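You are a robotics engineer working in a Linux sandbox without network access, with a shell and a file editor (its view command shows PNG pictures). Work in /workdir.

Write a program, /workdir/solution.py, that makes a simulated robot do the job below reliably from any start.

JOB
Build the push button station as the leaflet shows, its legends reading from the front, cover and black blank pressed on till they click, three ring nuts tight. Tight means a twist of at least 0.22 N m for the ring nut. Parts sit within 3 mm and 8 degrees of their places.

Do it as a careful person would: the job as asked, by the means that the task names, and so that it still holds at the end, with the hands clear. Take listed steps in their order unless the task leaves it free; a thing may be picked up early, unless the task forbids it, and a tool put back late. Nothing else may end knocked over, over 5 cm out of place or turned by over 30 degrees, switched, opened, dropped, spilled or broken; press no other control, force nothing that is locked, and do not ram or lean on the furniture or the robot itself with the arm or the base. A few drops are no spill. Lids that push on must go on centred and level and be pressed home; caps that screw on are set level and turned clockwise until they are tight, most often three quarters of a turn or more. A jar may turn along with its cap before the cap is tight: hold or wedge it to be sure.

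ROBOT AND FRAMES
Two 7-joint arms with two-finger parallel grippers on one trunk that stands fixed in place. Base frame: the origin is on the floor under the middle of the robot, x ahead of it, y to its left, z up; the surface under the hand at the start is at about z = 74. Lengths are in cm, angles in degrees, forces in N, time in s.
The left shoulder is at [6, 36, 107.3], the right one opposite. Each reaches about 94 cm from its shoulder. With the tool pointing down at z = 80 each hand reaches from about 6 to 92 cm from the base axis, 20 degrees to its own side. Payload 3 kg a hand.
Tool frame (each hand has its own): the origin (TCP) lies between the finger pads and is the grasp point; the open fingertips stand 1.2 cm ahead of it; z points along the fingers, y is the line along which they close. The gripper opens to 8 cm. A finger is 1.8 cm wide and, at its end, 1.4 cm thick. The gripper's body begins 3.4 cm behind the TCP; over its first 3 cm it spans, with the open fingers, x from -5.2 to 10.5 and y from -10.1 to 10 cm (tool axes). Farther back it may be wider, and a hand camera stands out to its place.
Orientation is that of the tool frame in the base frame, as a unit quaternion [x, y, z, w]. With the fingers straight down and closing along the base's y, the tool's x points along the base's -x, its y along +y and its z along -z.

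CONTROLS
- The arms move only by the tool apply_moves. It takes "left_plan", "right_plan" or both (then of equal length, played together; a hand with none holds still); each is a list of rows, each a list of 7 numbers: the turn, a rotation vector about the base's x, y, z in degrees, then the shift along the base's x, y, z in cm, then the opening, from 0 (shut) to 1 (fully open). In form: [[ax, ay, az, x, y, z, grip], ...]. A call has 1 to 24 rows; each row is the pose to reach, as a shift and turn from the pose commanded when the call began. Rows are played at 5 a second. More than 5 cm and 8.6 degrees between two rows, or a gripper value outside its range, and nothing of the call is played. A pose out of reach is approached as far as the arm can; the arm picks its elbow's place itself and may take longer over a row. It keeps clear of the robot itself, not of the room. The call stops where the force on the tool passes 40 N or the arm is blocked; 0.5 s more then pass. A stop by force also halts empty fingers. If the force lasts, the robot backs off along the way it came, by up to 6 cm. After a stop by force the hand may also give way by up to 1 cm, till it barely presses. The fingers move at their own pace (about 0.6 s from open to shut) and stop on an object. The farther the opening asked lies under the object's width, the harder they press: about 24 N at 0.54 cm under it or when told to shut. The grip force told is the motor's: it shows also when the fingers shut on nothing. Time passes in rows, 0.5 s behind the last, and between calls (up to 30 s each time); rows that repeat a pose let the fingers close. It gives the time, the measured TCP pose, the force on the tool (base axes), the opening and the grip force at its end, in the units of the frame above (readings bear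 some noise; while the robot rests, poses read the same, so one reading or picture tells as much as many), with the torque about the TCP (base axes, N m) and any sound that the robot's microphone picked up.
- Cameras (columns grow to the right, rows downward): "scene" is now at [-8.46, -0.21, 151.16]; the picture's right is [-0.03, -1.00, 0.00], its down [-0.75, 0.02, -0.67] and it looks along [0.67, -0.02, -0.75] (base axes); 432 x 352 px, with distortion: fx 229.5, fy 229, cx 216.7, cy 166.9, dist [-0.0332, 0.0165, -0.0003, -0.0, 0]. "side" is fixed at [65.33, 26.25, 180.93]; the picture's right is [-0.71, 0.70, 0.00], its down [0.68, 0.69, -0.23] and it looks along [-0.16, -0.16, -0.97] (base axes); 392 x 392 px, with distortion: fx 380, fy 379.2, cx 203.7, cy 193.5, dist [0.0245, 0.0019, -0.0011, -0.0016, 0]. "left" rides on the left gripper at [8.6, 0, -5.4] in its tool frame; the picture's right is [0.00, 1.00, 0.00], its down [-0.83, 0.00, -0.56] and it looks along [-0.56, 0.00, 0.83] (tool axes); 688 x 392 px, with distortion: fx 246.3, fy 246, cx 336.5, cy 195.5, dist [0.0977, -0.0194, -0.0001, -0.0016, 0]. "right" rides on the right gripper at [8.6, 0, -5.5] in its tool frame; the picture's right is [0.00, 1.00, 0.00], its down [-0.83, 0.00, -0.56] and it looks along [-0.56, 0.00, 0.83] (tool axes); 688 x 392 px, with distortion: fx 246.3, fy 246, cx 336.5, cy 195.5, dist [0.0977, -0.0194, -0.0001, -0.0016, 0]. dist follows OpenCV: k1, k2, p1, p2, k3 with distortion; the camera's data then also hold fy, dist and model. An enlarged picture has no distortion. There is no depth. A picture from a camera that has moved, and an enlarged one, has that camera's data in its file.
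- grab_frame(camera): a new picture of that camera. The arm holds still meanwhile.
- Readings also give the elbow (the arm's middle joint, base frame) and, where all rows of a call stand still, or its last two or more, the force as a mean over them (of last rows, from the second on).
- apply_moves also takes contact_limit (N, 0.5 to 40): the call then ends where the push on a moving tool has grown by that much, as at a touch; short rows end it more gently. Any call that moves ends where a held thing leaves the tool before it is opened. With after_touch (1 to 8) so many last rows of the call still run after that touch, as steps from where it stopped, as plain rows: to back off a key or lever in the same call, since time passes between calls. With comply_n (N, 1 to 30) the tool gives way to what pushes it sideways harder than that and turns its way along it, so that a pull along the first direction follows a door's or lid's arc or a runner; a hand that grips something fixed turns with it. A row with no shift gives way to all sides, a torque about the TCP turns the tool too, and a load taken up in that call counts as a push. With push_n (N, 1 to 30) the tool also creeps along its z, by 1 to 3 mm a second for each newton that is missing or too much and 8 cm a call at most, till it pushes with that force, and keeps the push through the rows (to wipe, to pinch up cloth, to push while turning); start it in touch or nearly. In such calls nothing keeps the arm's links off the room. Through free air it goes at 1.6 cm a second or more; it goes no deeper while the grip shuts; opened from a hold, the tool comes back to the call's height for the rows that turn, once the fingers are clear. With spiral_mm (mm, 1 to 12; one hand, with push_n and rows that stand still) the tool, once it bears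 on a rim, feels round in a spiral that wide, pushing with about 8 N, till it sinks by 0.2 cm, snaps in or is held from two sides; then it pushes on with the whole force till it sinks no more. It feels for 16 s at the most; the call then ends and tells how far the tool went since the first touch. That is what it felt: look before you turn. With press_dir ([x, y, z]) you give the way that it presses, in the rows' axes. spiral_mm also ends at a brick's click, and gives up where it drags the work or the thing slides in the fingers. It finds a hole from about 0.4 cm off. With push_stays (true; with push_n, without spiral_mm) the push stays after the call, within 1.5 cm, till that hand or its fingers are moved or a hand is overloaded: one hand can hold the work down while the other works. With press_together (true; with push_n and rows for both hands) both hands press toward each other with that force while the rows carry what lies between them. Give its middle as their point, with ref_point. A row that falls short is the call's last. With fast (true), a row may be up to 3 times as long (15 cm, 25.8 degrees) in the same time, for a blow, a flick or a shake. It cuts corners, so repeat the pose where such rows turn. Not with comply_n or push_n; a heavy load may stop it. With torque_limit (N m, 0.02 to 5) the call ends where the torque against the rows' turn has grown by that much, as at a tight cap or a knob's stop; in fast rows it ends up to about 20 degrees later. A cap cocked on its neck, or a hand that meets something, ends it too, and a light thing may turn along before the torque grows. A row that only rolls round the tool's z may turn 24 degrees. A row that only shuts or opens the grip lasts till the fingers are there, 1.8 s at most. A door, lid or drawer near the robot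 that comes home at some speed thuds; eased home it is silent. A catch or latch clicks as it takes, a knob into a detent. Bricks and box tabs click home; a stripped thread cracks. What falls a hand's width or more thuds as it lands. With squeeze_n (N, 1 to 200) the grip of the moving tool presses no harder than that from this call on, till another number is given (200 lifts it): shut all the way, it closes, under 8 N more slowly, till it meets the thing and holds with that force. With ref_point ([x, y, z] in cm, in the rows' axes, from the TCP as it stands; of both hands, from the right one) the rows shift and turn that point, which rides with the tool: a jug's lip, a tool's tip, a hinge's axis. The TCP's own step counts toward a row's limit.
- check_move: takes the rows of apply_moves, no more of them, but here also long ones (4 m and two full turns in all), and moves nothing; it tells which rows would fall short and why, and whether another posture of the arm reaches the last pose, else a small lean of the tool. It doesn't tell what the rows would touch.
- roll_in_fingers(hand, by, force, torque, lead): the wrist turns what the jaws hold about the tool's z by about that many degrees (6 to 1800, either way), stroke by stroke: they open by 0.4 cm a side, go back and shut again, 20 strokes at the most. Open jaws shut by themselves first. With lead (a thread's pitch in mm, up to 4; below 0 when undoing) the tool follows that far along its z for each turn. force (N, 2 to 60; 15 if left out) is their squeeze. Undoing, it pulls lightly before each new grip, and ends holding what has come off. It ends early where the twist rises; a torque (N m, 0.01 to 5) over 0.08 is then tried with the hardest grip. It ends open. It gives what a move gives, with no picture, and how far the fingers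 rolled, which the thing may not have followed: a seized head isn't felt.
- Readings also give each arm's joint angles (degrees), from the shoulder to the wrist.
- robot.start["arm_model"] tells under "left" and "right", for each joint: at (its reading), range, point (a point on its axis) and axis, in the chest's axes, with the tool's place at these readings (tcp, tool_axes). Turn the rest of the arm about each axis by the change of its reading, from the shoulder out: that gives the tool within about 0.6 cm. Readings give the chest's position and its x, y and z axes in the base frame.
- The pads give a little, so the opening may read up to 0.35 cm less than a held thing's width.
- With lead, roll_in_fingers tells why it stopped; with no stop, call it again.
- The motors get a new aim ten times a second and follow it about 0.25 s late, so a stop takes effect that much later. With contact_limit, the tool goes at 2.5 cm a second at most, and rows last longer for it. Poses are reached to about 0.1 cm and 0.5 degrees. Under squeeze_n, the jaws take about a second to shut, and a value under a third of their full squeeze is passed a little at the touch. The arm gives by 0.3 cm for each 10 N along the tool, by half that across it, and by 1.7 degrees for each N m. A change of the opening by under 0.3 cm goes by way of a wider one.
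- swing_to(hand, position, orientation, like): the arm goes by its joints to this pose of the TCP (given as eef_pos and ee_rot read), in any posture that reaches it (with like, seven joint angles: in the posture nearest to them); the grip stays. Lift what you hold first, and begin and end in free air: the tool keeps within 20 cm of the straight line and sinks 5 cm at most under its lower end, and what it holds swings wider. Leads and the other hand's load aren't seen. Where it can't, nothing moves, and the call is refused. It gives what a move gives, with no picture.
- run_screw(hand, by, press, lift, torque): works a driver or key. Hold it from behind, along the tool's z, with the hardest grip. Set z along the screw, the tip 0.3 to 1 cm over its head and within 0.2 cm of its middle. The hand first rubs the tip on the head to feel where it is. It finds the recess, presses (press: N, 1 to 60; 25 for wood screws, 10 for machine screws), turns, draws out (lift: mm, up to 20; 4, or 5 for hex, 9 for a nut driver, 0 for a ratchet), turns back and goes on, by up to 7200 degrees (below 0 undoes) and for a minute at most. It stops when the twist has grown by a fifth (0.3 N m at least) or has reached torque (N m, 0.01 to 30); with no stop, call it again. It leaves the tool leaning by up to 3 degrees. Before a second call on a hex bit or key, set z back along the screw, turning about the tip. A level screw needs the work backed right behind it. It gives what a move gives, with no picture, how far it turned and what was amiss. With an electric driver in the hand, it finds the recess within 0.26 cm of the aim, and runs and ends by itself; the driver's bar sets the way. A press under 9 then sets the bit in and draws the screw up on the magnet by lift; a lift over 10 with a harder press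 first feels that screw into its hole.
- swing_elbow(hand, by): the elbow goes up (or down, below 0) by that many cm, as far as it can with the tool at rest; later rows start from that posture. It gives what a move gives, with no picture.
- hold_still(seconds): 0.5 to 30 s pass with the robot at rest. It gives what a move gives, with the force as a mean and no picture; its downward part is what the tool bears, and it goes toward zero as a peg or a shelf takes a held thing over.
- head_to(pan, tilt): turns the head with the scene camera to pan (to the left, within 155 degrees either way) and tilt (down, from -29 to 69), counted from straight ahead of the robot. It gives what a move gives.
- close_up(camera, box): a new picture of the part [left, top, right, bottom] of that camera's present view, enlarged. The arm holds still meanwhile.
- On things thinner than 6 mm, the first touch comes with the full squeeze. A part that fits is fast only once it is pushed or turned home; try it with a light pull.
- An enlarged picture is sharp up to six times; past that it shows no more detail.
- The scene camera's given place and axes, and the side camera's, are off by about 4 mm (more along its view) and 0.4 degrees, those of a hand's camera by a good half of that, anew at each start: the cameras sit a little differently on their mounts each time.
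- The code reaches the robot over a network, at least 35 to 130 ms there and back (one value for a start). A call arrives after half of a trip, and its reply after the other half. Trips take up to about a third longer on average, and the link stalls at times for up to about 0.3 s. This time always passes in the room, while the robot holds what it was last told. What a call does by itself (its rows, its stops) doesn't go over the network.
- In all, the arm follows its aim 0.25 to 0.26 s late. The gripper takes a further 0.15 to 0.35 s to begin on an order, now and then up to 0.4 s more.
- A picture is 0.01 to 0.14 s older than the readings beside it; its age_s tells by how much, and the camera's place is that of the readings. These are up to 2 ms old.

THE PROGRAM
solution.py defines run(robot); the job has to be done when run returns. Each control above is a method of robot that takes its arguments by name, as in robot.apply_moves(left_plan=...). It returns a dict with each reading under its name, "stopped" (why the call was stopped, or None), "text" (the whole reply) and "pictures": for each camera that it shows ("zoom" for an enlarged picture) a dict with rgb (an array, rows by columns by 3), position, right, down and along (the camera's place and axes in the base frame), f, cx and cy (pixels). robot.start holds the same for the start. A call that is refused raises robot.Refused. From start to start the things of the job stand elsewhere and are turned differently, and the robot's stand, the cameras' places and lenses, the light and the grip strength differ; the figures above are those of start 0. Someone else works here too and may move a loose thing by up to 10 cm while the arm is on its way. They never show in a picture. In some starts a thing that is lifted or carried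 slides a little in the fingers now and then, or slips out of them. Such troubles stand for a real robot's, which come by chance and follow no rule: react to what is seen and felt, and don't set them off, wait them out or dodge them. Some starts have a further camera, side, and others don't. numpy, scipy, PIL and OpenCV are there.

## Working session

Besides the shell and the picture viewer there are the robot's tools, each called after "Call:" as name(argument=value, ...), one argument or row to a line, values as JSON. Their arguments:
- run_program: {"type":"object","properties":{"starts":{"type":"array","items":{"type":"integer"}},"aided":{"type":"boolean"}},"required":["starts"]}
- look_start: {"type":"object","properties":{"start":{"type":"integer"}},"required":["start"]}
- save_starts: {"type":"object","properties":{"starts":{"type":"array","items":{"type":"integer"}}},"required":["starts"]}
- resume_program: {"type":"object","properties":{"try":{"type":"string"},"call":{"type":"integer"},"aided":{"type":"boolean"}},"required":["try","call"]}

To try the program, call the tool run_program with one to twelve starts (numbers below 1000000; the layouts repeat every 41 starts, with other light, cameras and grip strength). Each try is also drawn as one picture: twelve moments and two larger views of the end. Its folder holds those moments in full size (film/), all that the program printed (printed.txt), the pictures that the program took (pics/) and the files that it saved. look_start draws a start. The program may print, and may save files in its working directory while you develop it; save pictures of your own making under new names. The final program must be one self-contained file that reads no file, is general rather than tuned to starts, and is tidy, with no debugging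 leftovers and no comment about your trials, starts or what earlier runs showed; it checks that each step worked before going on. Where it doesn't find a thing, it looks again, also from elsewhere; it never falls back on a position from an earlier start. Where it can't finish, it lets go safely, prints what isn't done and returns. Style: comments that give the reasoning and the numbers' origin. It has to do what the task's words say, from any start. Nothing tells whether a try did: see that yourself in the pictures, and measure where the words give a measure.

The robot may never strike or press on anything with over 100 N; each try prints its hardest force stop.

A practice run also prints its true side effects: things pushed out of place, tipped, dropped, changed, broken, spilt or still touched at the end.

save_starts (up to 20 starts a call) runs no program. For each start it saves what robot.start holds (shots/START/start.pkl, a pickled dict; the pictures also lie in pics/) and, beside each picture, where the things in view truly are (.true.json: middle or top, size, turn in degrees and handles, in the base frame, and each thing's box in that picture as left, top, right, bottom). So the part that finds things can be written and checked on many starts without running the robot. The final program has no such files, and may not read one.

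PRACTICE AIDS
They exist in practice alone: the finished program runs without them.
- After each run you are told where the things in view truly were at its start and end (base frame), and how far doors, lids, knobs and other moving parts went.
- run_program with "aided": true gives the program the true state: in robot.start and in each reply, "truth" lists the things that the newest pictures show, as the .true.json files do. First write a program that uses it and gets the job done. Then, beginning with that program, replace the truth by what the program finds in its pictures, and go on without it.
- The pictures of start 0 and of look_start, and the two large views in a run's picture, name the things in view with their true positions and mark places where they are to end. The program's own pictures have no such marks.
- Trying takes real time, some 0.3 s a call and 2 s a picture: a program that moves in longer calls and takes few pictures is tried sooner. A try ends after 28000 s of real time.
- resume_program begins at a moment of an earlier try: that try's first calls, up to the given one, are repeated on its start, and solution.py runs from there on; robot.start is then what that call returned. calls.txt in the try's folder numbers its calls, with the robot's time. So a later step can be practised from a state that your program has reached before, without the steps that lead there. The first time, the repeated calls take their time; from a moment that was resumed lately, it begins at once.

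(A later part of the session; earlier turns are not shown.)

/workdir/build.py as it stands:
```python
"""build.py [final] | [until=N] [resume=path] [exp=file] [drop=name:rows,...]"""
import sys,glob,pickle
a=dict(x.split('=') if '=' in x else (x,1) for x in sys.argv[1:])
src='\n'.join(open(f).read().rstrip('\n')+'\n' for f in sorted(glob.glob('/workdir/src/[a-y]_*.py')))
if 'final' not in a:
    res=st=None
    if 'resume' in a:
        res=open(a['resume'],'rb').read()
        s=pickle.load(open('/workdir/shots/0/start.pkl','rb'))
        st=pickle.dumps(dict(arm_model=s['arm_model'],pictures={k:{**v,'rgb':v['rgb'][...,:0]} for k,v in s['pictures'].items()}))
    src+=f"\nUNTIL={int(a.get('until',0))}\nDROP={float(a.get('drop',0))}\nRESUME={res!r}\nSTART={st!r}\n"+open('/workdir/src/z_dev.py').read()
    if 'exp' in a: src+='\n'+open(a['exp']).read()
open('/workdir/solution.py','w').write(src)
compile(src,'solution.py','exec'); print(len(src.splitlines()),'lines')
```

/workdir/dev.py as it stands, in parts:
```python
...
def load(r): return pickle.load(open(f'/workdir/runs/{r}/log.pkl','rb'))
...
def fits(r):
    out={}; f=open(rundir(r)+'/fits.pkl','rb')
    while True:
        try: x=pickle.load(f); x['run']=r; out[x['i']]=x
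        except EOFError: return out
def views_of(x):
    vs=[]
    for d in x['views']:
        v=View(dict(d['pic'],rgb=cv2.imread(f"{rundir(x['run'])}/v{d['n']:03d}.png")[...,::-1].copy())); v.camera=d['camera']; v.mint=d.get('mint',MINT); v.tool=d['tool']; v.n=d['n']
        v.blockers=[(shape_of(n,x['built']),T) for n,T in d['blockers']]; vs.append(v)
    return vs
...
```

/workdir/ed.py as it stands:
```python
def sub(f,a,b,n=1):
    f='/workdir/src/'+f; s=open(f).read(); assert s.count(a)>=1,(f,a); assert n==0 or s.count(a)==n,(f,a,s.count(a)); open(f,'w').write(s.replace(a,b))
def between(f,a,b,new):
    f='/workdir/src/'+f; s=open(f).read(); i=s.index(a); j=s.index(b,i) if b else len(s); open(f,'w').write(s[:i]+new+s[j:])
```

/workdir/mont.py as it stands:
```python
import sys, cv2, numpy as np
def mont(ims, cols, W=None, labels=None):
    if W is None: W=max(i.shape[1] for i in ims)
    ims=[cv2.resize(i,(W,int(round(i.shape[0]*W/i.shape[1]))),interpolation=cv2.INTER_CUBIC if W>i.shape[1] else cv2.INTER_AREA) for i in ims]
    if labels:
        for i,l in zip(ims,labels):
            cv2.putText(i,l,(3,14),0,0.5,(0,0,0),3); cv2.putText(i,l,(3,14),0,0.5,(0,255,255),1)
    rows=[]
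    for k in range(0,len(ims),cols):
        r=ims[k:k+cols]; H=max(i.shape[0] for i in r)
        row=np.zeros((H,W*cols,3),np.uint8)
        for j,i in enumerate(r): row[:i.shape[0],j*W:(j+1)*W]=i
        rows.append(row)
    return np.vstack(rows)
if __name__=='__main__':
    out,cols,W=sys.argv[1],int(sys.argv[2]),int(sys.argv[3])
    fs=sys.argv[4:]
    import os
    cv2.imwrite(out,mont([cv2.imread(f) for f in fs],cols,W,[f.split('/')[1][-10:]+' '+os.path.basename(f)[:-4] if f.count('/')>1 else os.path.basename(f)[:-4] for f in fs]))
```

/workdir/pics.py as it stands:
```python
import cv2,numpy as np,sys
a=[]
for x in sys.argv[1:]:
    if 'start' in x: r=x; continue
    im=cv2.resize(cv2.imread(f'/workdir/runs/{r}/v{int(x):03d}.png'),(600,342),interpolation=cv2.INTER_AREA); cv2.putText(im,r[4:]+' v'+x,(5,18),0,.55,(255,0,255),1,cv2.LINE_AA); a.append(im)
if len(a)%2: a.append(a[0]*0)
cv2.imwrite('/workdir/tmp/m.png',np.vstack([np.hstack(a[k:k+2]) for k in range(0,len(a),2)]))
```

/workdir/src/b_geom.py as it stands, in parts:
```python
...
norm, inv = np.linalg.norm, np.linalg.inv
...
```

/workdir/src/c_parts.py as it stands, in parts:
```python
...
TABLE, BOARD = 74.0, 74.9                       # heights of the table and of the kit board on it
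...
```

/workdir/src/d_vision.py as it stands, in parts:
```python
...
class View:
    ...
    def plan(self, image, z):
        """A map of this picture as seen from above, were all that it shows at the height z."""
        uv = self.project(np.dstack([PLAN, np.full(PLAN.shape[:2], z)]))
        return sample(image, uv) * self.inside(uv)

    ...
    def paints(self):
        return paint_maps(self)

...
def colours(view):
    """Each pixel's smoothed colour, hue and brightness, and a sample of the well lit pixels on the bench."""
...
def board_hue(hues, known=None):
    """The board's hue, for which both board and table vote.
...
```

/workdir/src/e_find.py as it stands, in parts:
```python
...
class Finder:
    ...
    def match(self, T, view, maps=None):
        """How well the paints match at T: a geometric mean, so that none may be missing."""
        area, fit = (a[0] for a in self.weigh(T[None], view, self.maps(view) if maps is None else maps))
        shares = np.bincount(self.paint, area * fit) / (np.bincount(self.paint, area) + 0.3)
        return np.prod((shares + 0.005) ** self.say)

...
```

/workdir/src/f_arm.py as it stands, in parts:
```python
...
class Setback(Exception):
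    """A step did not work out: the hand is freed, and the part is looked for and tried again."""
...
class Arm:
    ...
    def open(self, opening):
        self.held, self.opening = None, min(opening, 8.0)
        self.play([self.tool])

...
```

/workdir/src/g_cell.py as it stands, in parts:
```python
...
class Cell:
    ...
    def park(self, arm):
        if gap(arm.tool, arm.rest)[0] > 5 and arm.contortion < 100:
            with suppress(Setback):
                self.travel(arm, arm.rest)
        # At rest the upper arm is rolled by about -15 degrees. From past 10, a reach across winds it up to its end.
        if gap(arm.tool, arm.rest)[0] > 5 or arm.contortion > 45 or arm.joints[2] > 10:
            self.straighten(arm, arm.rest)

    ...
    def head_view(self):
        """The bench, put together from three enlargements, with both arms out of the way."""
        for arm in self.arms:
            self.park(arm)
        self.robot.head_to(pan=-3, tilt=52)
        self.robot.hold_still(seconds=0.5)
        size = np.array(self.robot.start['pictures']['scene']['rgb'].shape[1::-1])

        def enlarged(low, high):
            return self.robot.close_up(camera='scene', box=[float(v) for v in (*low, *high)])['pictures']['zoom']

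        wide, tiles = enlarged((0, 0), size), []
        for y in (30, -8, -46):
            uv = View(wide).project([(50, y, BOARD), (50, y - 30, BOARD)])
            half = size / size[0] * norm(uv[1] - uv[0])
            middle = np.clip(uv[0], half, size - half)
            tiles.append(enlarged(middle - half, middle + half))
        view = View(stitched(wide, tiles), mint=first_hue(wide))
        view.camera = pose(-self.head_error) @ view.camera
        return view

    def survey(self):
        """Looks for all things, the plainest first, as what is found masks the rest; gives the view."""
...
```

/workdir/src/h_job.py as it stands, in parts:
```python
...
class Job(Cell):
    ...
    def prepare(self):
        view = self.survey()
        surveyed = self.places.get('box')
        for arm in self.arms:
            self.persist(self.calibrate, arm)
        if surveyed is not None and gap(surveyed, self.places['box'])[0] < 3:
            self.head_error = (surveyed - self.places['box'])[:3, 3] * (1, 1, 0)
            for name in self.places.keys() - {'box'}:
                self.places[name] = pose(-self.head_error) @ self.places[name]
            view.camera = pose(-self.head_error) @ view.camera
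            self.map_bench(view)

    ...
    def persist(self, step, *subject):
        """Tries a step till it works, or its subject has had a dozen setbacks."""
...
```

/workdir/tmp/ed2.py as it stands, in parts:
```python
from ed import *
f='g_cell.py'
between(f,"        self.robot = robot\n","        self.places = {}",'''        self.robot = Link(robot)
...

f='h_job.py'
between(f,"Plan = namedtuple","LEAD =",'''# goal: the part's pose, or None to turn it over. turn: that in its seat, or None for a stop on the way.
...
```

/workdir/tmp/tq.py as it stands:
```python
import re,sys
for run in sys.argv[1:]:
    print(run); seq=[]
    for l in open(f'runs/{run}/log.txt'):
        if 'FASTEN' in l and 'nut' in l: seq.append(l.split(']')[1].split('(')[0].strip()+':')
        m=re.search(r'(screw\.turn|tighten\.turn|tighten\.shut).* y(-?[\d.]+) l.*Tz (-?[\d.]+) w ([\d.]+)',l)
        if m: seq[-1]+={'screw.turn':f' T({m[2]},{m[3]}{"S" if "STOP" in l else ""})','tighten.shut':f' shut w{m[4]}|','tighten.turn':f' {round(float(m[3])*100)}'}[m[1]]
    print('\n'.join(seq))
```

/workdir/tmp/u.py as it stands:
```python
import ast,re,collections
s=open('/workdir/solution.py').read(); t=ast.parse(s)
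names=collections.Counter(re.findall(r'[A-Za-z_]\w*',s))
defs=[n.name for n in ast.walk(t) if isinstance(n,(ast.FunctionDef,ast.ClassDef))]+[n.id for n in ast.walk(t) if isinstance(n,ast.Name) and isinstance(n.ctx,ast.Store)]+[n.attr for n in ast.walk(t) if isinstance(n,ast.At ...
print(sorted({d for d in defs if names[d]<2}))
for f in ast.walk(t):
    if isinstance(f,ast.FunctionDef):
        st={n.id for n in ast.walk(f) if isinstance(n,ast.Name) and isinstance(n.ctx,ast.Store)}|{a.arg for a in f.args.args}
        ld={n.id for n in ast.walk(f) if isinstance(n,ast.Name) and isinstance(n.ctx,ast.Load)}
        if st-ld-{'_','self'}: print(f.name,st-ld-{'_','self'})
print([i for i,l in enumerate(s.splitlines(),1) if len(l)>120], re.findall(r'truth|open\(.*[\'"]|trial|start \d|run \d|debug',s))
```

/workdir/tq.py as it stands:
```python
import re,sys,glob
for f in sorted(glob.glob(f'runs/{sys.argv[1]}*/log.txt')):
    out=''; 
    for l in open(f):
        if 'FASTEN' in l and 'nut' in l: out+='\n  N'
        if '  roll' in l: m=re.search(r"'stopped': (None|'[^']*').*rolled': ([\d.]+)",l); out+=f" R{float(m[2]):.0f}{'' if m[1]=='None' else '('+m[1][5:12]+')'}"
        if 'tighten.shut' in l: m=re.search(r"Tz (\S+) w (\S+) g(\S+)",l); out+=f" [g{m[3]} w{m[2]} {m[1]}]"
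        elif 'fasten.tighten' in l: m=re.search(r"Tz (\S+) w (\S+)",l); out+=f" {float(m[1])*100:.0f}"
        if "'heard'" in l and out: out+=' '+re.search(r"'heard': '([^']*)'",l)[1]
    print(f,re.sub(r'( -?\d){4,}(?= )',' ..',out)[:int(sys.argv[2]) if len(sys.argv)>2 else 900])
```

```bash
cd /workdir && cat > tmp/c4.py <<'E'
from dev import *
import re,os
from multiprocessing import Pool
def old(hues):
    votes = np.r_[hues, hues - (0.30, -0.14)] - (-0.18, -0.135)
    bins = np.arange(-0.2, 0.21, 0.01)
    middles = np.stack(np.meshgrid(bins[1:] - 0.005, bins[1:] - 0.005, indexing='ij'), -1)
    tally = ndimage.gaussian_filter(np.histogram2d(*votes.T, (bins, bins))[0], 2) + 1e-6
    best = middles.reshape(-1, 2)[(tally * np.exp(-(middles ** 2).sum(-1) / 2 / 0.06 ** 2)).argmax()]
    for _ in range(3):
        close = norm(votes[:len(hues)] - best, axis=1) < 0.06
        if close.sum() > 0.05 * len(hues): best = np.median(votes[:len(hues)][close], axis=0)
    return best+(-0.18, -0.135)
def one(r):
    arm={};h=None
    for l in open(f'runs/{r}/log.txt'):
        m=re.match(r'\[\d+ \d+s\]\s+\S+\.\S+ ([lr]) \d',l)
        if m: h=m[1]
        for m in re.finditer(r' v(\d+|\[[\d, ]+\])',l):
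            for n in re.findall(r'\d+',m[1]): arm.setdefault(int(n),h)
    seen=set();first={};out=[]
    for x in fits(r).values():
        if x['what']=='measure' or all(d['n'] in seen for d in x['views']): continue
        for v in views_of(x):
            if v.n in seen or v.tool is None: continue
            seen.add(v.n); _,hue,_,lit=colours(v); H=hue[lit]
            k=first.setdefault(arm[v.n],board_hue(H)); n=board_hue(H,k)
            out.append((norm(n-old(H)),norm(n-k),r,v.n))
    return out
rs=[os.path.basename(os.path.dirname(f)) for f in sorted(glob.glob('runs/0[345]*/log.txt')) if int(f[5:8])>=36]
with Pool(2) as p: O=sum(p.map(one,rs),[])
print(len(rs),len(O),np.percentile([o[1] for o in O],[50,90,99,100]))
for o in sorted(O,reverse=True)[:8]: print('%.3f %.3f %s %d'%o)
E
./py tmp/c4.py; ./py - <<'E'
import pickle,numpy as np
np.set_printoptions(precision=2,suppress=True)
C=pickle.load(open('/workdir/tmp/casts.pkl','rb'))
R=[(s,c,C[s][c]) for s in C for c in C[s]]
for name,key in (('clip',lambda r:-r[2][5]),('bright',lambda r:-r[2][4]),('dark',lambda r:r[2][4]),('noise',lambda r:-r[2][6]*(r[1]!='scene'))):
    print(name,[(r[0],r[1],round(abs(float(key(r))),2)) for r in sorted(R,key=key)[:7]])
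E
```

```text
86 1710 [0.005 0.019 0.028 0.036]
0.000 0.009 041_start24 42
0.000 0.006 051_start323 26
0.000 0.012 051_start319 33
0.000 0.005 053_start445 25
0.000 0.007 037_start129 21
0.000 0.018 048_start299 161
0.000 0.004 054_start522 33
0.000 0.012 050_start311 41
clip [(1100, 'left', 0.73), (1069, 'scene', 0.73), (9, 'scene', 0.7), (1010, 'scene', 0.53), (1168, 'scene', 0.49), (1043, 'scene', 0.47), (1029, 'scene', 0.43)]
bright [(1010, 'scene', 212.45), (1083, 'scene', 210.97), (1100, 'left', 210.72), (1168, 'scene', 208.45), (9, 'scene', 204.23), (1039, 'scene', 199.81), (1069, 'scene', 199.28)]
dark [(1138, 'right', 101.65), (14, 'right', 105.8), (1156, 'left', 108.37), (17, 'right', 111.45), (1165, 'right', 113.2), (1054, 'right', 113.66), (1056, 'right', 114.3)]
noise [(1100, 'left', 0.53), (1156, 'right', 0.53), (1084, 'left', 0.53), (1042, 'right', 0.52), (1188, 'left', 0.51), (19, 'right', 0.51), (1092, 'right', 0.51)]
```

```bash
cd /workdir && cat > tmp/p.py <<'E'
from ed import sub
sub('g_cell.py','''        """The bench, put together from three enlargements, with both arms out of the way."""
        for arm in self.arms:
            self.park(arm)
        self.robot.head_to(pan=-3, tilt=52)
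''','''        """The bench with both arms out of the way. The bare board takes up about a sixth of the plan."""
        for arm in self.arms:
            self.park(arm)
        for pan in (-3, 12, -18):
            view = self.glance(pan)
            if view.plan(view.paints['board'], BOARD).mean() > 0.03:
                return view
        raise Setback('the kit board is not to be seen')

    def glance(self, pan):
        """The head camera's view, with the bench put together from three enlargements."""
        self.robot.head_to(pan=pan, tilt=52)
''')
sub('h_job.py','''        view = self.survey()
''','''        view = self.persist(self.survey)
''')
E
./py tmp/p.py && cat > tmp/c5.py <<'E'
from dev import *
import os
o=[]
for f in sorted(glob.glob('runs/05*/log.txt')):
    v=views_of(fits(f[5:-8])[1])[0]; _,hue,_,lit=colours(v); v.mint=board_hue(hue[lit]); o.append(v.plan(v.paints['board'],BOARD).mean())
print(np.sort(o))
E
./py tmp/c5.py; python3 build.py
```

```text
[0.144 0.144 0.145 0.145 0.146 0.146 0.147 0.147 0.148 0.149 0.149 0.149 0.149 0.149 0.15  0.15  0.15  0.151 0.151 0.151 0.151 0.152 0.152 0.153 0.153 0.153 0.155 0.156
 0.166 0.168 0.168 0.169 0.17  0.173]
2303 lines
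```

Call:
run_program(
  starts=[410,1175,1035,1005,1100,1069,1010,1138,1156,1055],
  aided=true,
)

```text
start 410: the program ran to its end; ended at 852 s after 466 calls; force stops 0; side effects: none; picture: runs/065_start410/film.png
truly, at the start (base frame, cm): white button operator middle [72.9, 17.4, 77.8], turned -37.0 degrees; white legend plate middle [44.0, -28.0, 75.9], turned -90.0 degrees; green button operator middle [59.9, 38.2, 75.9], turned 148.0 degrees; green legend plate middle [44.0, -35.0, 75.9], turned -90.0 degrees; red button operator middle [72.6, 1.2, 77.4], turned 103.0 degrees; red legend plate middle [44.0, -21.0, 75.9], turned -90.0 degrees; station cover middle [64.8, -3.0, 76.5], turned -90.0 degrees; ring nut middle [55.0, -22.5, 75.4], turned -90.0 degrees; ring nut middle [60.4, -25.2, 75.4], turned -172.0 degrees; ring nut middle [53.7, -28.5, 75.4], turned -166.0 degrees; black hole blank middle [63.1, 17.6, 75.7], turned 47.0 degrees; station box middle [53.0, -2.0, 76.8], turned -90.0 degrees; green kit board middle [54.0, -3.0, 75.0], turned -90.0 degrees; leaflet middle [92.4, 0.6, 87.3], turned -107.0 degrees
truly, at the end (base frame, cm): white button operator middle [52.4, 6.8, 79.0], turned -90.0 degrees; white legend plate middle [53.0, 6.8, 79.9], turned -90.0 degrees; green button operator middle [52.5, 0.2, 79.0], turned 88.0 degrees; green legend plate middle [53.0, 0.3, 79.9], turned -89.0 degrees; red button operator middle [52.5, -6.2, 79.0], turned 90.0 degrees; red legend plate middle [53.1, -6.3, 79.9], turned -90.0 degrees; station cover middle [52.9, -3.0, 79.1], turned -90.0 degrees; ring nut middle [52.5, 0.2, 80.6], turned -147.0 degrees; ring nut middle [52.4, 6.8, 80.6], turned 81.0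 degrees; ring nut middle [52.5, -6.2, 80.6], turned 124.0 degrees; black hole blank middle [52.5, -12.8, 79.9], turned -59.0 degrees
The station is built.
t 851.6 wall 1411

start 1175: the program ran to its end; ended at 775 s after 453 calls; force stops 0; side effects: none; picture: runs/065_start1175/film.png
truly, at the start (base frame, cm): white button operator middle [71.4, 13.0, 78.3], turned 28.0 degrees; white legend plate middle [49.0, -43.0, 75.9], turned -90.0 degrees; green button operator middle [78.6, -1.4, 77.4], turned -106.0 degrees; green legend plate middle [49.0, -50.0, 75.9], turned -90.0 degrees; red button operator middle [48.7, -6.6, 78.3], turned -50.0 degrees; red legend plate middle [49.0, -36.0, 75.9], turned -90.0 degrees; station cover middle [69.8, -18.0, 76.5], turned -90.0 degrees; ring nut middle [60.0, -37.5, 75.4], turned -90.0 degrees; ring nut middle [66.6, -43.4, 75.4], turned -116.0 degrees; ring nut middle [60.0, -49.9, 75.4], turned -90.0 degrees; black hole blank middle [70.7, 0.5, 75.7], turned 127.0 degrees; station box middle [58.0, -17.0, 76.8], turned -90.0 degrees; green kit board middle [59.0, -18.0, 75.0], turned -90.0 degrees
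truly, at the end (base frame, cm): white button operator middle [57.5, -8.3, 79.0], turned 88.0 degrees; white legend plate middle [58.1, -8.3, 79.9], turned -91.0 degrees; green button operator middle [57.5, -14.8, 79.0], turned -91.0 degrees; green legend plate middle [58.1, -14.8, 79.9], turned -90.0 degrees; red button operator middle [57.5, -21.3, 79.0], turned 178.0 degrees; red legend plate middle [58.1, -21.3, 79.9], turned -90.0 degrees; station cover middle [57.9, -18.0, 79.1], turned -90.0 degrees; ring nut middle [57.5, -8.3, 80.6], turned 168.0 degrees; ring nut middle [57.5, -14.8, 80.6], turned 167.0 degrees; ring nut middle [57.5, -21.3, 80.6], turned -102.0 degrees; black hole blank middle [57.5, -27.8, 79.9], turned 44.0 degrees
The station is built.
t 774.9 wall 1336

start 1035: the program ran to its end; ended at 1007 s after 524 calls; force stops 0; side effects: none; picture: runs/065_start1035/film.png
truly, at the start (base frame, cm): white button operator middle [41.8, 19.0, 78.3], turned -180.0 degrees; white legend plate middle [44.0, -33.0, 75.9], turned -90.0 degrees; green button operator middle [65.1, 33.8, 77.4], turned 92.0 degrees; green legend plate middle [44.0, -40.0, 75.9], turned -90.0 degrees; red button operator middle [41.8, -11.1, 78.3], turned -138.0 degrees; red legend plate middle [44.0, -26.0, 75.9], turned -90.0 degrees; station cover middle [64.8, -8.0, 76.5], turned -90.0 degrees; ring nut middle [55.0, -27.5, 75.4], turned -90.0 degrees; ring nut middle [60.0, -33.7, 75.4], turned -90.0 degrees; ring nut middle [53.5, -38.4, 75.4], turned 145.0 degrees; black hole blank middle [63.0, 12.2, 75.7], turned 26.0 degrees; station box middle [53.0, -7.0, 76.8], turned -90.0 degrees; green kit board middle [54.0, -8.0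, 75.0], turned -90.0 degrees; blue work shirt middle [66.7, -57.7, 78.4]; leaflet middle [86.0, -8.0, 87.3], turned -91.0 degrees
truly, at the end (base frame, cm): white button operator middle [52.7, 1.8, 79.0], turned 88.0 degrees; white legend plate middle [53.3, 1.8, 79.9], turned -90.0 degrees; green button operator middle [52.7, -4.7, 79.0], turned 88.0 degrees; green legend plate middle [53.3, -4.7, 79.9], turned -90.0 degrees; red button operator middle [52.7, -11.2, 79.0], turned 180.0 degrees; red legend plate middle [53.3, -11.2, 79.9], turned -90.0 degrees; station cover middle [53.0, -8.0, 79.1], turned -90.0 degrees; ring nut middle [52.7, 1.8, 80.6], turned -149.0 degrees; ring nut middle [52.7, -4.7, 80.6], turned -12.0 degrees; ring nut middle [52.7, -11.2, 80.6], turned 123.0 degrees; black hole blank middle [52.6, -17.7, 79.9], turned -60.0 degrees
Setback: the green nut slipped out of the fingers
Setback: the green nut slipped out of the fingers
Setback: the red nut is hidden, or no longer where it was
The station is built.
t 1007.2 wall 1713

start 1005: the program ran to its end; ended at 890 s after 496 calls; force stops 0; side effects: none; picture: runs/065_start1005/film.png
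truly, at the start (base frame, cm): white button operator middle [43.2, 20.1, 78.3], turned 16.0 degrees; white legend plate middle [34.0, -38.0, 75.9], turned -90.0 degrees; green button operator middle [54.9, 27.1, 77.4], turned 152.0 degrees; green legend plate middle [34.0, -45.0, 75.9], turned -90.0 degrees; red button operator middle [65.3, 15.6, 75.9], turned 157.0 degrees; red legend plate middle [34.0, -31.0, 75.9], turned -90.0 degrees; station cover middle [54.8, -13.0, 76.5], turned -90.0 degrees; ring nut middle [45.0, -32.5, 75.4], turned -90.0 degrees; ring nut middle [50.0, -38.7, 75.4], turned -90.0 degrees; ring nut middle [44.1, -40.3, 75.4], turned 6.0 degrees; black hole blank middle [55.0, 7.0, 75.7], turned -90.0 degrees; leaflet middle [78.7, -4.6, 87.3], turned -89.0 degrees; station box middle [43.0, -12.0, 76.8], turned -90.0 degrees; green kit board middle [44.0, -13.0, 75.0], turned -90.0 degrees
truly, at the end (base frame, cm): white button operator middle [42.5, -3.1, 79.0], turned -90.0 degrees; white legend plate middle [43.1, -3.1, 79.9], turned -90.0 degrees; green button operator middle [42.5, -9.6, 79.0], turned 88.0 degrees; green legend plate middle [43.1, -9.6, 79.9], turned -90.0 degrees; red button operator middle [42.4, -16.1, 79.0], turned -1.0 degrees; red legend plate middle [43.1, -16.1, 79.9], turned -90.0 degrees; station cover middle [42.9, -12.9, 79.1], turned -90.0 degrees; ring nut middle [42.5, -3.1, 80.6], turned -145.0 degrees; ring nut middle [42.4, -16.1, 80.6], turned -146.0 degrees; ring nut middle [42.5, -9.6, 80.6], turned -14.0 degrees; black hole blank middle [42.4, -22.6, 79.9], turned -178.0 degrees; blue work shirt middle [56.7, -62.7, 78.4]
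The station is built.
t 889.5 wall 1443

start 1100: the program ran to its end; ended at 866 s after 483 calls; force stops 0; side effects: none; picture: runs/065_start1100/film.png
truly, at the start (base frame, cm): white button operator middle [63.4, 23.2, 78.3], turned 82.0 degrees; white legend plate middle [39.0, -28.0, 75.9], turned -90.0 degrees; green button operator middle [71.1, 17.3, 77.4], turned -10.0 degrees; green legend plate middle [39.0, -35.0, 75.9], turned -90.0 degrees; red button operator middle [39.5, 7.8, 78.3], turned 160.0 degrees; red legend plate middle [39.0, -21.0, 75.9], turned -90.0 degrees; station cover middle [59.8, -3.0, 76.5], turned -90.0 degrees; ring nut middle [49.3, -23.8, 75.4], turned 90.0 degrees; ring nut middle [55.7, -25.6, 75.4], turned 3.0 degrees; ring nut middle [49.7, -30.5, 75.4], turned 163.0 degrees; black hole blank middle [60.7, 14.3, 75.7], turned 5.0 degrees; station box middle [48.0, -2.0, 76.8], turned -90.0 degrees; green kit board middle [49.0, -3.0, 75.0], turned -90.0 degrees
truly, at the end (base frame, cm): white button operator middle [47.6, 6.8, 79.0], turned 180.0 degrees; white legend plate middle [48.2, 6.7, 79.9], turned -91.0 degrees; green button operator middle [47.6, 0.2, 79.0], turned -92.0 degrees; green legend plate middle [48.2, 0.2, 79.9], turned -90.0 degrees; red button operator middle [47.7, -6.2, 79.0], turned 90.0 degrees; red legend plate middle [48.3, -6.2, 79.9], turned -90.0 degrees; station cover middle [48.0, -3.0, 79.1], turned -90.0 degrees; ring nut middle [47.6, 0.2, 80.6], turned 32.0 degrees; ring nut middle [47.6, 6.8, 80.6], turned 125.0 degrees; ring nut middle [47.7, -6.2, 80.6], turned 79.0 degrees; black hole blank middle [47.6, -12.8, 79.9], turned -152.0 degrees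; orange relay middle [56.9, -82.2, 77.7], turned -90.0 degrees; blue work shirt middle [61.7, -52.7, 78.4]
The station is built.
t 865.8 wall 1389

start 1069: the program ran to its end; ended at 925 s after 475 calls; force stops 0; side effects: none; picture: runs/065_start1069/film.png
truly, at the start (base frame, cm): white button operator middle [38.1, 13.8, 78.3], turned 2.0 degrees; white legend plate middle [44.0, -28.0, 75.9], turned -90.0 degrees; green button operator middle [74.8, 19.6, 77.4], turned 3.0 degrees; green legend plate middle [44.0, -35.0, 75.9], turned -90.0 degrees; red button operator middle [75.8, 29.8, 77.4], turned 145.0 degrees; red legend plate middle [44.0, -21.0, 75.9], turned -90.0 degrees; station cover middle [64.8, -3.0, 76.5], turned -90.0 degrees; ring nut middle [55.0, -22.5, 75.4], turned -90.0 degrees; ring nut middle [60.0, -28.7, 75.4], turned -90.0 degrees; ring nut middle [55.0, -34.9, 75.4], turned -90.0 degrees; black hole blank middle [65.0, 17.0, 75.7], turned -90.0 degrees; station box middle [53.0, -2.0, 76.8], turned -90.0 degrees; green kit board middle [54.0, -3.0, 75.0], turned -90.0 degrees; leaflet middle [91.7, -7.6, 87.3], turned -87.0 degrees; blue work shirt middle [66.7, -52.7, 78.4]
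truly, at the end (base frame, cm): white button operator middle [52.7, 6.8, 79.0], turned -91.0 degrees; white legend plate middle [53.3, 6.7, 79.9], turned -89.0 degrees; green button operator middle [52.6, 0.3, 79.0], turned -92.0 degrees; green legend plate middle [53.2, 0.3, 79.9], turned -90.0 degrees; red button operator middle [52.6, -6.3, 79.0], turned 89.0 degrees; red legend plate middle [53.2, -6.3, 79.9], turned -89.0 degrees; station cover middle [53.0, -3.0, 79.1], turned -90.0 degrees; ring nut middle [52.7, 6.8, 80.6], turned 172.0 degrees; ring nut middle [52.6, -6.3, 80.6], turned -147.0 degrees; ring nut middle [52.6, 0.3, 80.6], turned -147.0 degrees; black hole blank middle [52.6, -12.7, 79.9], turned 162.0 degrees
Setback: the green operator is hidden, or no longer where it was
The station is built.
t 925.2 wall 1542

start 1010: the program ran to its end; ended at 1103 s after 560 calls; force stops 0; side effects: none; picture: runs/065_start1010/film.png
truly, at the start (base frame, cm): white button operator middle [30.1, -1.8, 77.4], turned -129.0 degrees; white legend plate middle [39.0, -28.0, 75.9], turned -90.0 degrees; green button operator middle [54.6, 40.4, 77.4], turned -174.0 degrees; green legend plate middle [39.0, -35.0, 75.9], turned -90.0 degrees; red button operator middle [47.4, 23.0, 78.3], turned 132.0 degrees; red legend plate middle [39.0, -21.0, 75.9], turned -90.0 degrees; station cover middle [59.8, -3.0, 76.5], turned -90.0 degrees; ring nut middle [50.0, -22.5, 75.4], turned -90.0 degrees; ring nut middle [55.0, -28.7, 75.4], turned -90.0 degrees; ring nut middle [50.0, -34.9, 75.4], turned -90.0 degrees; black hole blank middle [60.3, 14.5, 75.7], turned -35.0 degrees; station box middle [48.0, -2.0, 76.8], turned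 -90.0 degrees; green kit board middle [49.0, -3.0, 75.0], turned -90.0 degrees; leaflet middle [79.4, 6.3, 87.3], turned -86.0 degrees; blue work shirt middle [61.7, -52.7, 78.4]
truly, at the end (base frame, cm): white button operator middle [47.7, 6.8, 79.0], turned -1.0 degrees; white legend plate middle [48.3, 6.8, 79.9], turned -90.0 degrees; green button operator middle [47.7, 0.3, 79.0], turned 179.0 degrees; green legend plate middle [48.2, 0.3, 79.9], turned -90.0 degrees; red button operator middle [47.7, -6.1, 79.0], turned 90.0 degrees; red legend plate middle [48.2, -6.2, 79.9], turned -90.0 degrees; station cover middle [48.0, -3.0, 79.1], turned -90.0 degrees; ring nut middle [47.7, 0.3, 80.6], turned -147.0 degrees; ring nut middle [47.7, 6.8, 80.6], turned -12.0 degrees; ring nut middle [47.7, -6.1, 80.6], turned 169.0 degrees; black hole blank middle [47.6, -12.7, 79.9], turned -85.0 degrees; orange relay middle [56.9, -82.2, 77.7], turned -90.0 degrees; blue work shirt middle [61.7, -52.7, 78.4]
Setback: the fingers shut to 0.0 cm on the blank
Setback: a finger met something on the way to the blank
The station is built.
t 1102.5 wall 1700

start 1138: the program ran to its end; ended at 1047 s after 573 calls; force stops 0; side effects: none; picture: runs/065_start1138/film.png
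truly, at the start (base frame, cm): white button operator middle [35.2, 34.9, 77.4], turned -86.0 degrees; white legend plate middle [34.0, -33.0, 75.9], turned -90.0 degrees; green button operator middle [49.2, 17.2, 78.3], turned -1.0 degrees; green legend plate middle [34.0, -40.0, 75.9], turned -90.0 degrees; red button operator middle [41.1, 26.4, 78.3], turned 19.0 degrees; red legend plate middle [34.0, -26.0, 75.9], turned -90.0 degrees; station cover middle [54.8, -8.0, 76.5], turned -90.0 degrees; ring nut middle [46.2, -27.6, 75.4], turned -23.0 degrees; ring nut middle [50.0, -33.7, 75.4], turned -90.0 degrees; ring nut middle [48.2, -39.9, 75.4], turned -135.0 degrees; black hole blank middle [55.0, 12.0, 75.7], turned -90.0 degrees; station box middle [43.0, -7.0, 76.8], turned -90.0 degrees; green kit board middle [44.0, -8.0, 75.0], turned -90.0 degrees; leaflet middle [83.3, 2.5, 87.3], turned -89.0 degrees
truly, at the end (base frame, cm): white button operator middle [42.6, 1.7, 79.0], turned -2.0 degrees; white legend plate middle [43.3, 1.7, 79.9], turned -90.0 degrees; green button operator middle [42.7, -4.7, 79.0], turned -1.0 degrees; green legend plate middle [43.3, -4.7, 79.9], turned -90.0 degrees; red button operator middle [42.6, -11.3, 79.0], turned -2.0 degrees; red legend plate middle [43.2, -11.3, 79.9], turned -90.0 degrees; station cover middle [43.0, -8.0, 79.1], turned -90.0 degrees; ring nut middle [42.6, -11.3, 80.6], turned -148.0 degrees; ring nut middle [42.6, 1.7, 80.6], turned -58.0 degrees; ring nut middle [42.7, -4.7, 80.6], turned -56.0 degrees; black hole blank middle [42.6, -17.8, 79.9], turned 164.0 degrees; blue work shirt middle [56.7, -57.7, 78.4]; orange relay middle [51.9, -87.2, 77.7], turned -90.0 degrees
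Setback: the white operator slipped out of the fingers
Setback: the red operator slipped out of the fingers
The station is built.
t 1047.3 wall 1685

start 1156: the program ran to its end; ended at 839 s after 471 calls; force stops 0; side effects: none; picture: runs/065_start1156/film.png
truly, at the start (base frame, cm): white button operator middle [35.8, -9.9, 77.4], turned 12.0 degrees; white legend plate middle [44.0, -33.0, 75.9], turned -90.0 degrees; green button operator middle [69.4, 31.9, 77.4], turned 66.0 degrees; green legend plate middle [44.0, -40.0, 75.9], turned -90.0 degrees; red button operator middle [43.5, 7.9, 78.3], turned -96.0 degrees; red legend plate middle [44.0, -26.0, 75.9], turned -90.0 degrees; station cover middle [65.7, -7.7, 76.5], turned -78.0 degrees; ring nut middle [55.0, -27.5, 75.4], turned -90.0 degrees; ring nut middle [59.2, -33.0, 75.4], turned 77.0 degrees; ring nut middle [55.0, -39.9, 75.4], turned -90.0 degrees; black hole blank middle [65.0, 12.0, 75.7], turned -90.0 degrees; blue work shirt middle [66.7, -57.7, 78.4]; station box middle [53.0, -7.0, 76.8], turned -90.0 degrees; green kit board middle [54.0, -8.0, 75.0], turned -90.0 degrees
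truly, at the end (base frame, cm): white button operator middle [52.5, 1.8, 79.0], turned 88.0 degrees; white legend plate middle [53.1, 1.8, 79.9], turned -90.0 degrees; green button operator middle [52.5, -4.7, 79.0], turned -2.0 degrees; green legend plate middle [53.1, -4.7, 79.9], turned -90.0 degrees; red button operator middle [52.5, -11.2, 79.0], turned 178.0 degrees; red legend plate middle [53.1, -11.2, 79.9], turned -90.0 degrees; station cover middle [52.9, -8.0, 79.1], turned -90.0 degrees; ring nut middle [52.5, -4.7, 80.6], turned 167.0 degrees; ring nut middle [52.5, 1.8, 80.6], turned 32.0 degrees; ring nut middle [52.5, -11.2, 80.6], turned 168.0 degrees; black hole blank middle [52.5, -17.7, 79.9], turned 161.0 degrees
The station is built.
t 838.9 wall 1362

start 1055: the program ran to its end; ended at 941 s after 486 calls; force stops 0; side effects: none; picture: runs/065_start1055/film.png
truly, at the start (base frame, cm): white button operator middle [33.3, 12.7, 78.3], turned -35.0 degrees; white legend plate middle [34.0, -43.0, 75.9], turned -90.0 degrees; green button operator middle [66.6, -17.9, 77.4], turned 171.0 degrees; green legend plate middle [34.0, -50.0, 75.9], turned -90.0 degrees; red button operator middle [33.7, -22.6, 78.3], turned 172.0 degrees; red legend plate middle [34.0, -36.0, 75.9], turned -90.0 degrees; station cover middle [54.8, -18.0, 76.5], turned -90.0 degrees; ring nut middle [45.0, -37.5, 75.4], turned -90.0 degrees; ring nut middle [50.0, -43.7, 75.4], turned -90.0 degrees; ring nut middle [45.0, -49.9, 75.4], turned -90.0 degrees; black hole blank middle [53.6, 2.8, 75.7], turned -117.0 degrees; station box middle [43.0, -17.0, 76.8], turned -90.0 degrees; green kit board middle [44.0, -18.0, 75.0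], turned -90.0 degrees; leaflet middle [83.6, -16.4, 87.3], turned -91.0 degrees; blue work shirt middle [56.7, -67.7, 78.4]
truly, at the end (base frame, cm): white button operator middle [42.6, -8.2, 79.0], turned 180.0 degrees; white legend plate middle [43.2, -8.3, 79.9], turned -90.0 degrees; green button operator middle [42.6, -14.8, 79.0], turned 178.0 degrees; green legend plate middle [43.2, -14.8, 79.9], turned -90.0 degrees; red button operator middle [42.5, -21.2, 79.0], turned 179.0 degrees; red legend plate middle [43.1, -21.3, 79.9], turned -90.0 degrees; station cover middle [42.9, -18.0, 79.1], turned -90.0 degrees; ring nut middle [42.6, -8.2, 80.6], turned -146.0 degrees; ring nut middle [42.6, -14.8, 80.6], turned 122.0 degrees; ring nut middle [42.5, -21.2, 80.6], turned -148.0 degrees; black hole blank middle [42.5, -27.8, 79.9], turned 152.0 degrees; blue work shirt middle [56.7, -67.7, 78.4]
Setback: the fingers shut to 0.0 cm on the green nut
The station is built.
t 940.5 wall 1507
```

```bash
cd /workdir && python3 build.py final && python3 tmp/u.py; awk 'length>120' solution.py | wc -l; awk '/FIT blank/{s=1} s' runs/065_start1010/log.txt | sed 's/  */ /g; s/, /,/g' | grep -E "SETBACK|plan |best_fit blank|hunt#|sight#.* blank|grip.feel|take.shut" | cut -c1-175 | head -24; echo; awk '/FIT green nut/{s=1} /FIT red nut/{s=0} s' runs/065_start1055/log.txt | sed 's/  */ /g; s/, /,/g' | grep -E "SETBACK|plan |hunt#|take.shut" | cut -c1-175 | head -10; for s in 410 1175 1035 1138; do python3 tmp/tq.py 065_start$s | cut -c1-150; done
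```

```text
2141 lines
['__getattr__']
[] []
0
[479 895s] sight#139 blank v58 [0.61,0.61] [60.39 14.61 74.88] h130.5 t0.1 err [0.09 0.01 0.04] true y-35.0 t0
[480 895s] plan left pick [60.39 14.61 76.98] y-109.5 l0.1 w 3.8 place ('[ 47.65 -12.73 81.13] y179.9 l0.0',0) FINAL
[482 902s] fit#141 best_fit blank v[58,59] q0.63 d[-0.09 -0.09 0.01] r[-0. 0. -0.21] -> [60.3 14.52 74.91] h130.3 t0.0 err [ 0. -0.08 0.07] true y-35.0 t0
[484 906s] grip.feel l 9 {'contact_limit': 4} [60.43 14.62 76.95] y-109.6 l0.5 F [-0.6,-0.4,0.2] Tz 0.0 w 5.0 
[487 909s] take.shut l 1 {'squeeze_n': 200} [60.33 14.53 77.08] y-109.6 l0.4 F [0.1,0.1,-0.1] Tz -0.02 w 0.03 g34.7 
[487 909s] SETBACK Setback the fingers shut to 0.0 cm on the blank
[499 950s] sight#144 blank v61 [0.7,0.0] [59.24 6.1 74.91] h72.4 t0.2 err [0.04 0. 0.06] true y-36.0 t0
[506 961s] hunt#148 blank v[61,62,63] [0.73,0.73,0.73,0.73,0.72,0.49,0.24,0.22,0.0] [59.16 6.17 75.03] h-119.9 t0.4 err [-0.04 0.07 0.19] true y-36.0 t0
[507 961s] plan left pick [59.17 6.18 77.13] y-59.9 l0.4 w 3.8 place ('[ 47.45 -12.8 81.13] y179.8 l0.0',0) FINAL
[509 982s] fit#150 best_fit blank v[61,62,63,64] q0.64 d[ 0.08 -0.05 0.01] r[-0. -0. -0.55] -> [59.24 6.11 74.91] h-120.4 t0.0 err [0.04 0.01 0.07] true y-36.0 t0
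[511 986s] grip.feel l 9 {'contact_limit': 4} [59.08 6.19 77.3 ] y-60.7 l0.4 F [-0.1,-0.1,0.5] Tz -0.01 w 5.01 STOP row 9 (left hand): contact 
[511 986s] SETBACK Setback a finger met something on the way to the blank
[521 1016s] sight#153 blank v66 [0.57,0.56] [59.26 6.15 74.87] h-121.8 t0.2 err [0.06 0.05 0.03] true y-36.0 t0
[528 1029s] hunt#157 blank v[66,67,68] [0.64,0.64,0.64,0.64,0.64,0.63,0.42,0.42,0.34] [59.15 6.13 75.01] h108.3 t0.9 err [-0.04 0.04 0.17] true y-36.0 t0
[529 1029s] plan left pick [59.16 6.16 77.11] y-131.7 l0.9 w 3.8 place ('[ 47.46 -12.76 81.13] y179.7 l0.0',0) FINAL
[531 1057s] fit#159 best_fit blank v[66,67,68,69] q0.60 d[-0. -0.02 0.02] r[-0. 0. -0.58] -> [59.15 6.11 74.92] h107.7 t0.0 err [-0.05 0.01 0.08] true y-36.0 t0
[533 1061s] grip.feel l 9 {'contact_limit': 4} [59.22 5.88 77.37] y-131.5 l0.3 F [-0.2,0.1,0.1] Tz -0.01 w 5.01 
[539 1068s] take.shut l 1 {'squeeze_n': 200} [59.36 5.96 77.32] y-131.1 l0.2 F [4.7,-3.2,13.0] Tz 0.05 w 3.64 g45.1 
[543 1075s] fit#161 best_fit blank v[70] q0.67 d[-0.08 0.08 -0.05] r[-0.54 -0.04 -0.01] -> [ 47.12 -12.66 82.84] h59.7 t0.7 err [-0.18 0.05 0.1 ] true y-85.0 t1
[556 1092s] fit#165 best_fit blank v[71] q0.69 d[-0.05 -0.05 0.07] r[ 0.06 0.19 -0.7 ] -> [ 47.48 -12.67 79.1 ] h59.0 t0.2 err [-0.12 0.02 0.06] true y-85.0 t0

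[303 565s] plan right pick [ 50.01 -43.71 76.3 ] y44.4 l0.1 w 3.8 place ('[ 42.51 -14.82 81.43] y-0.1 l0.0',0) FINAL
[308 575s] take.shut r 1 {'squeeze_n': 200} [ 50.08 -43.73 76.27] y44.7 l0.4 F [1.4,0.3,-0.3] Tz 0.02 w 0.0 g20.7 
[308 575s] SETBACK Setback the fingers shut to 0.0 cm on the green nut
[323 611s] hunt#122 white nut v[51,52,53] [0.55,0.55,0.54,0.53,0.53,0.53,0.53,0.08,0.02] [ 46.92 -37.24 75.75] h29.5 t178.8 err [ 0.02 -0.03 -0.15] true y-105.0 t0
[324 611s] plan right pick [ 46.92 -37.25 76.13] y119.5 l1.2 w 3.8 place ('[ 42.48 -14.72 81.43] y0.2 l0.0',0) FINAL
[331 642s] take.shut r 1 {'squeeze_n': 200} [ 46.93 -37.25 76.33] y120.1 l0.3 F [-0.2,0.0,0.4] Tz 0.02 w 3.71 g29.5 
065_start410
FASTEN white nut right: T(-48.5,0.03) T(-39.7,0.02) T(-35.7,0.06) T(-31.8,0.01) T(-27.8,0.05) T(-43.0,0.02) T(8.1,-0.1S) shut w3.73| 8 11 15 20 15 23 
FASTEN green nut right: T(-62.0,0.02) T(-53.1,0.03) T(-48.9,0.0) T(-44.8,0.0) T(-57.7,0.05) T(-53.5,0.03) T(4.2,-0.07S) shut w3.71| 13 13 14 19 20 23 
FASTEN red nut right: T(-80.7,0.02) T(-69.9,0.0) T(-65.8,0.0) T(-61.5,-0.02) T(-73.4,0.01) T(-69.5,0.0) T(-38.1,-0.07S) shut w3.73| 6 9 14 14 17 18 23
065_start1175
FASTEN white nut right: T(-58.2,-0.03) T(-45.5,0.03) T(-41.9,0.03) T(-37.7,0.04) T(-33.6,0.06) T(-48.2,-0.02) T(-40.2,-0.03S) shut w3.72| 10 11 15 16 
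FASTEN green nut right: T(-72.8,-0.01) T(-60.7,0.06) T(-56.5,-0.04) T(-52.4,0.0) T(-65.8,0.04) T(-62.0,0.01) T(-39.4,-0.06S) shut w3.71| 10 12 19 14 1
FASTEN red nut right: T(-88.2,0.05) T(-77.5,-0.02) T(-73.5,0.04) T(-69.4,0.01) T(-82.1,0.01) T(-78.4,0.0) T(-41.3,-0.05S) shut w3.66| 10 13 16 19 18 1
065_start1035
FASTEN white nut right: T(-55.7,0.0) T(-45.4,0.0) T(-41.6,-0.03) T(-37.6,0.01) T(-33.7,0.0) T(-47.9,0.0) T(4.8,-0.02S) shut w3.69| 12 14 14 20 21 20 2
FASTEN green nut right: T(-71.9,0.0) T(-59.9,0.0) T(-55.5,0.03) T(-51.6,-0.02) T(-63.6,0.02) T(-59.6,-0.03) T(-40.7,-0.08S) shut w3.69| 12 14 17 19 22
FASTEN red nut right: T(-72.4,0.01) T(-59.9,0.0) T(-55.8,-0.05) T(-51.8,0.0) T(-47.6,-0.01) T(-63.4,0.02) T(-35.7,-0.04S) shut w3.69| 6 7 8 15 12 14 1
065_start1138
FASTEN white nut right: T(-34.6,0.01) T(-30.7,0.02) T(-26.7,-0.01) T(-38.1,0.04) T(-34.3,0.0) T(-30.1,0.06) T(94.0,-0.06S) shut w3.74| 13 11 12 16 15 
FASTEN green nut right: T(-53.2,0.03) T(-44.5,0.02) T(-39.9,0.03) T(-36.4,-0.02) T(-32.2,0.02) T(-48.4,0.06) T(5.6,-0.08S) shut w3.72| 15 16 14 18 15 
FASTEN red nut right: T(-79.1,0.03) T(-70.5,0.02) T(-66.3,0.02) T(-62.3,0.0) T(-76.0,0.03) T(-72.4,0.03) T(-40.9,-0.08S) shut w3.74| 11 10 14 17 16 23
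```

```bash
cd /workdir && awk '{c=substr($1,2)+0} (c>=507 && c<=513)||(c>=529&&c<=542)' runs/065_start1010/log.txt | sed 's/  */ /g; s/, /,/g' | grep -v "fit#" | cut -c1-170; for s in 410 1175 1035 1138; do python3 tmp/tq.py 065_start$s | sed 's/.*|//' | cut -c1-70; done; grep -n "^HAND" -A10 src/c_parts.py; ./py pics.py 065_start1010 64 69; ls runs/065_start1010/film
```

```text
[507 961s] plan left pick [59.17 6.18 77.13] y-59.9 l0.4 w 3.8 place ('[ 47.45 -12.8 81.13] y179.8 l0.0',0) FINAL
[507 961s] GRIP blank (wall 1555)
[508 982s] travel.move l 12 [59.37 6.06 83.68] y-59.7 l0.3 F [0.4,0.1,0.0] Tz 0.03 w 5.01 J [9,32,21,113,-18,38,-19] 
[509 982s] picture v64 tool differs [-0.06 -0.01 -0.02] 0.07
[510 984s] grip.move l 2 [59.17 6.11 80.4 ] y-60.6 l0.3 F [-0.3,0.4,0.0] Tz 0.0 w 5.01 
[511 986s] grip.feel l 9 {'contact_limit': 4} [59.08 6.19 77.3 ] y-60.7 l0.4 F [-0.1,-0.1,0.5] Tz -0.01 w 5.01 STOP row 9 (left hand): contact 
[511 986s] SETBACK Setback a finger met something on the way to the blank
[511 986s] FREE_HANDS (wall 1564)
[512 990s] persist.free_hands l 6 {'contact_limit': 15} [59.17 6.41 83.2 ] y-60.5 l0.4 F [0.4,1.4,0.1] Tz -0.02 w 5.01 
[512 990s] RECHECK (wall 1567)
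[512 990s] LOCATE box (wall 1567)
[513 995s] travel.move l 24 [ 28.94 62.82 105.32] y0.1 l0.3 F [0.1,-0.3,-1.6] Tz 0.04 w 5.01 J [-41,-34,-8,154,-5,60,-45] 
[529 1029s] plan left pick [59.16 6.16 77.11] y-131.7 l0.9 w 3.8 place ('[ 47.46 -12.76 81.13] y179.7 l0.0',0) FINAL
[529 1029s] GRIP blank (wall 1650)
[530 1057s] travel.move l 9 [59.18 6.28 83.53] y-131.5 l0.8 F [0.2,0.0,0.1] Tz 0.01 w 5.01 J [-13,41,44,112,-39,44,-78] 
[531 1057s] picture v69 tool differs [-0.1 0.08 -0.01] 0.13
[532 1059s] grip.move l 2 [59.07 6.31 80.49] y-131.5 l0.3 F [0.3,-0.1,-1.0] Tz 0.01 w 5.01 
[533 1061s] grip.feel l 9 {'contact_limit': 4} [59.22 5.88 77.37] y-131.5 l0.3 F [-0.2,0.1,0.1] Tz -0.01 w 5.01 
[534 1062s] grip.settle l 2 [59.22 5.98 77.31] y-131.6 l0.4 F [-1.7,-0.8,4.4] Tz -0.06 w 5.01 
[535 1063s] grip.settle l 2 [59.24 6.1 77.29] y-131.2 l0.3 F [-0.9,-1.9,5.4] Tz -0.03 w 5.03 
[536 1064s] grip.settle l 2 [59.25 6.1 77.29] y-131.3 l0.3 F [-1.2,-2.6,10.3] Tz -0.03 w 5.03 
[537 1065s] grip.settle l 2 [59.24 6.11 77.28] y-131.3 l0.5 F [1.3,-3.0,11.9] Tz -0.04 w 5.01 
[538 1066s] grip.settle l 2 [59.26 6.09 77.3 ] y-131.3 l0.3 F [-1.1,1.8,16.4] Tz 0.0 w 4.98 
[539 1068s] take.shut l 1 {'squeeze_n': 200} [59.36 5.96 77.32] y-131.1 l0.2 F [4.7,-3.2,13.0] Tz 0.05 w 3.64 g45.1 
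[539 1068s] INSERT blank (wall 1668)
[540 1070s] lift.feel l 5 {'contact_limit': 8} [59.08 6.28 79.15] y-131.3 l1.2 F [-0.3,0.5,-0.1] Tz 0.01 w 3.64 
[542 1075s] carry.move l 20 [ 47.27 -12.71 85.13] y180.0 l0.5 F [0.3,-0.6,0.2] Tz -0.02 w 3.64 
065_start410
 8 11 15 20 15 23 20 21 30 27 34 39
 13 13 14 19 20 23 23 30 23 30 39 32
 6 9 14 14 17 18 23 27 28 25 27 39 46
065_start1175
 10 11 15 16 21 25 22 20 29 31 33 34
 10 12 19 14 17 19 23 23 24 25 33 36 40
 10 13 16 19 18 19 22 30 30 34 35
065_start1035
 12 14 14 20 21 20 24 25 24 26 37 26 47
 12 14 17 19 22 22 21 26 28 34 38
 6 7 8 15 12 14 19 18 24 24 25 30 30 31 42
065_start1138
 13 11 12 16 15 19 26 25 22 27 37 38
 15 16 14 18 15 18 26 24 29 33 32 43
 11 10 14 17 16 23 18 26 28 32 33 42
56:HANDLING = {'operator': Handling(4, 30, 6.0, 1.1, 0.0, (10,)), 'cover': Handling(1, 0, 5.5, 2.3, 0.0, (20, 45)),
57-            'plate': Handling(1, 20, 5.5, 1.8, 0.7, (25, 50)), 'nut': Handling(8, 0, 5.3, 1.5, 0.45, (20, 45)),
58-            'blank': Handling(12, 0, 4.0, 0.75, 0.0, (15, 30))}
59-
60-# Ways to hold a part: turns, slants, width, and the height of the fingertips' lowest corner. That
61-# stays over an operator's flange and over the underside of cover, nut and blank's head. It reaches
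62-# past a plate, unless that lies flat on the bench. A slant gains reach, keeps the gripper's body
63-# off a tall neighbour, and stands a lying operator up.
64-HOLDS = {'operator': [(range(0, 360, 30), (15, 30, 45, 55, 70, 90, 115), 2.98, 3.89)],
65-         'cover': [((90, 270), (), 5.59, 0.6)],
66-         'plate': [((0, 180), (20, 35), 4.4, -0.45), ((0, 180), (20, 35), 4.4, 0.04),
--
139:HAND = Shape('hand', [Prism(rectangle(5, 20.6, 1), -6, -3.4), Prism(rectangle(6.6, 20.6, 1.5), -11, -6),
140-                      Prism(rectangle(4.4, 3.6) + (8.7, 0), -9, -4.2), Prism(rectangle(5, 2) + (5.5, 0), -11, -7),
141-                      Prism(rectangle(11, 20.6, 4), -15, -11), Prism(polygon(16, 12), -28, -15)], 3, 3)
00_0s.png
01_53s.png
02_95s.png
03_120s.png
04_172s.png
05_244s.png
06_345s.png
07_492s.png
08_680s.png
09_800s.png
10_945s.png
11_1103s.png
```

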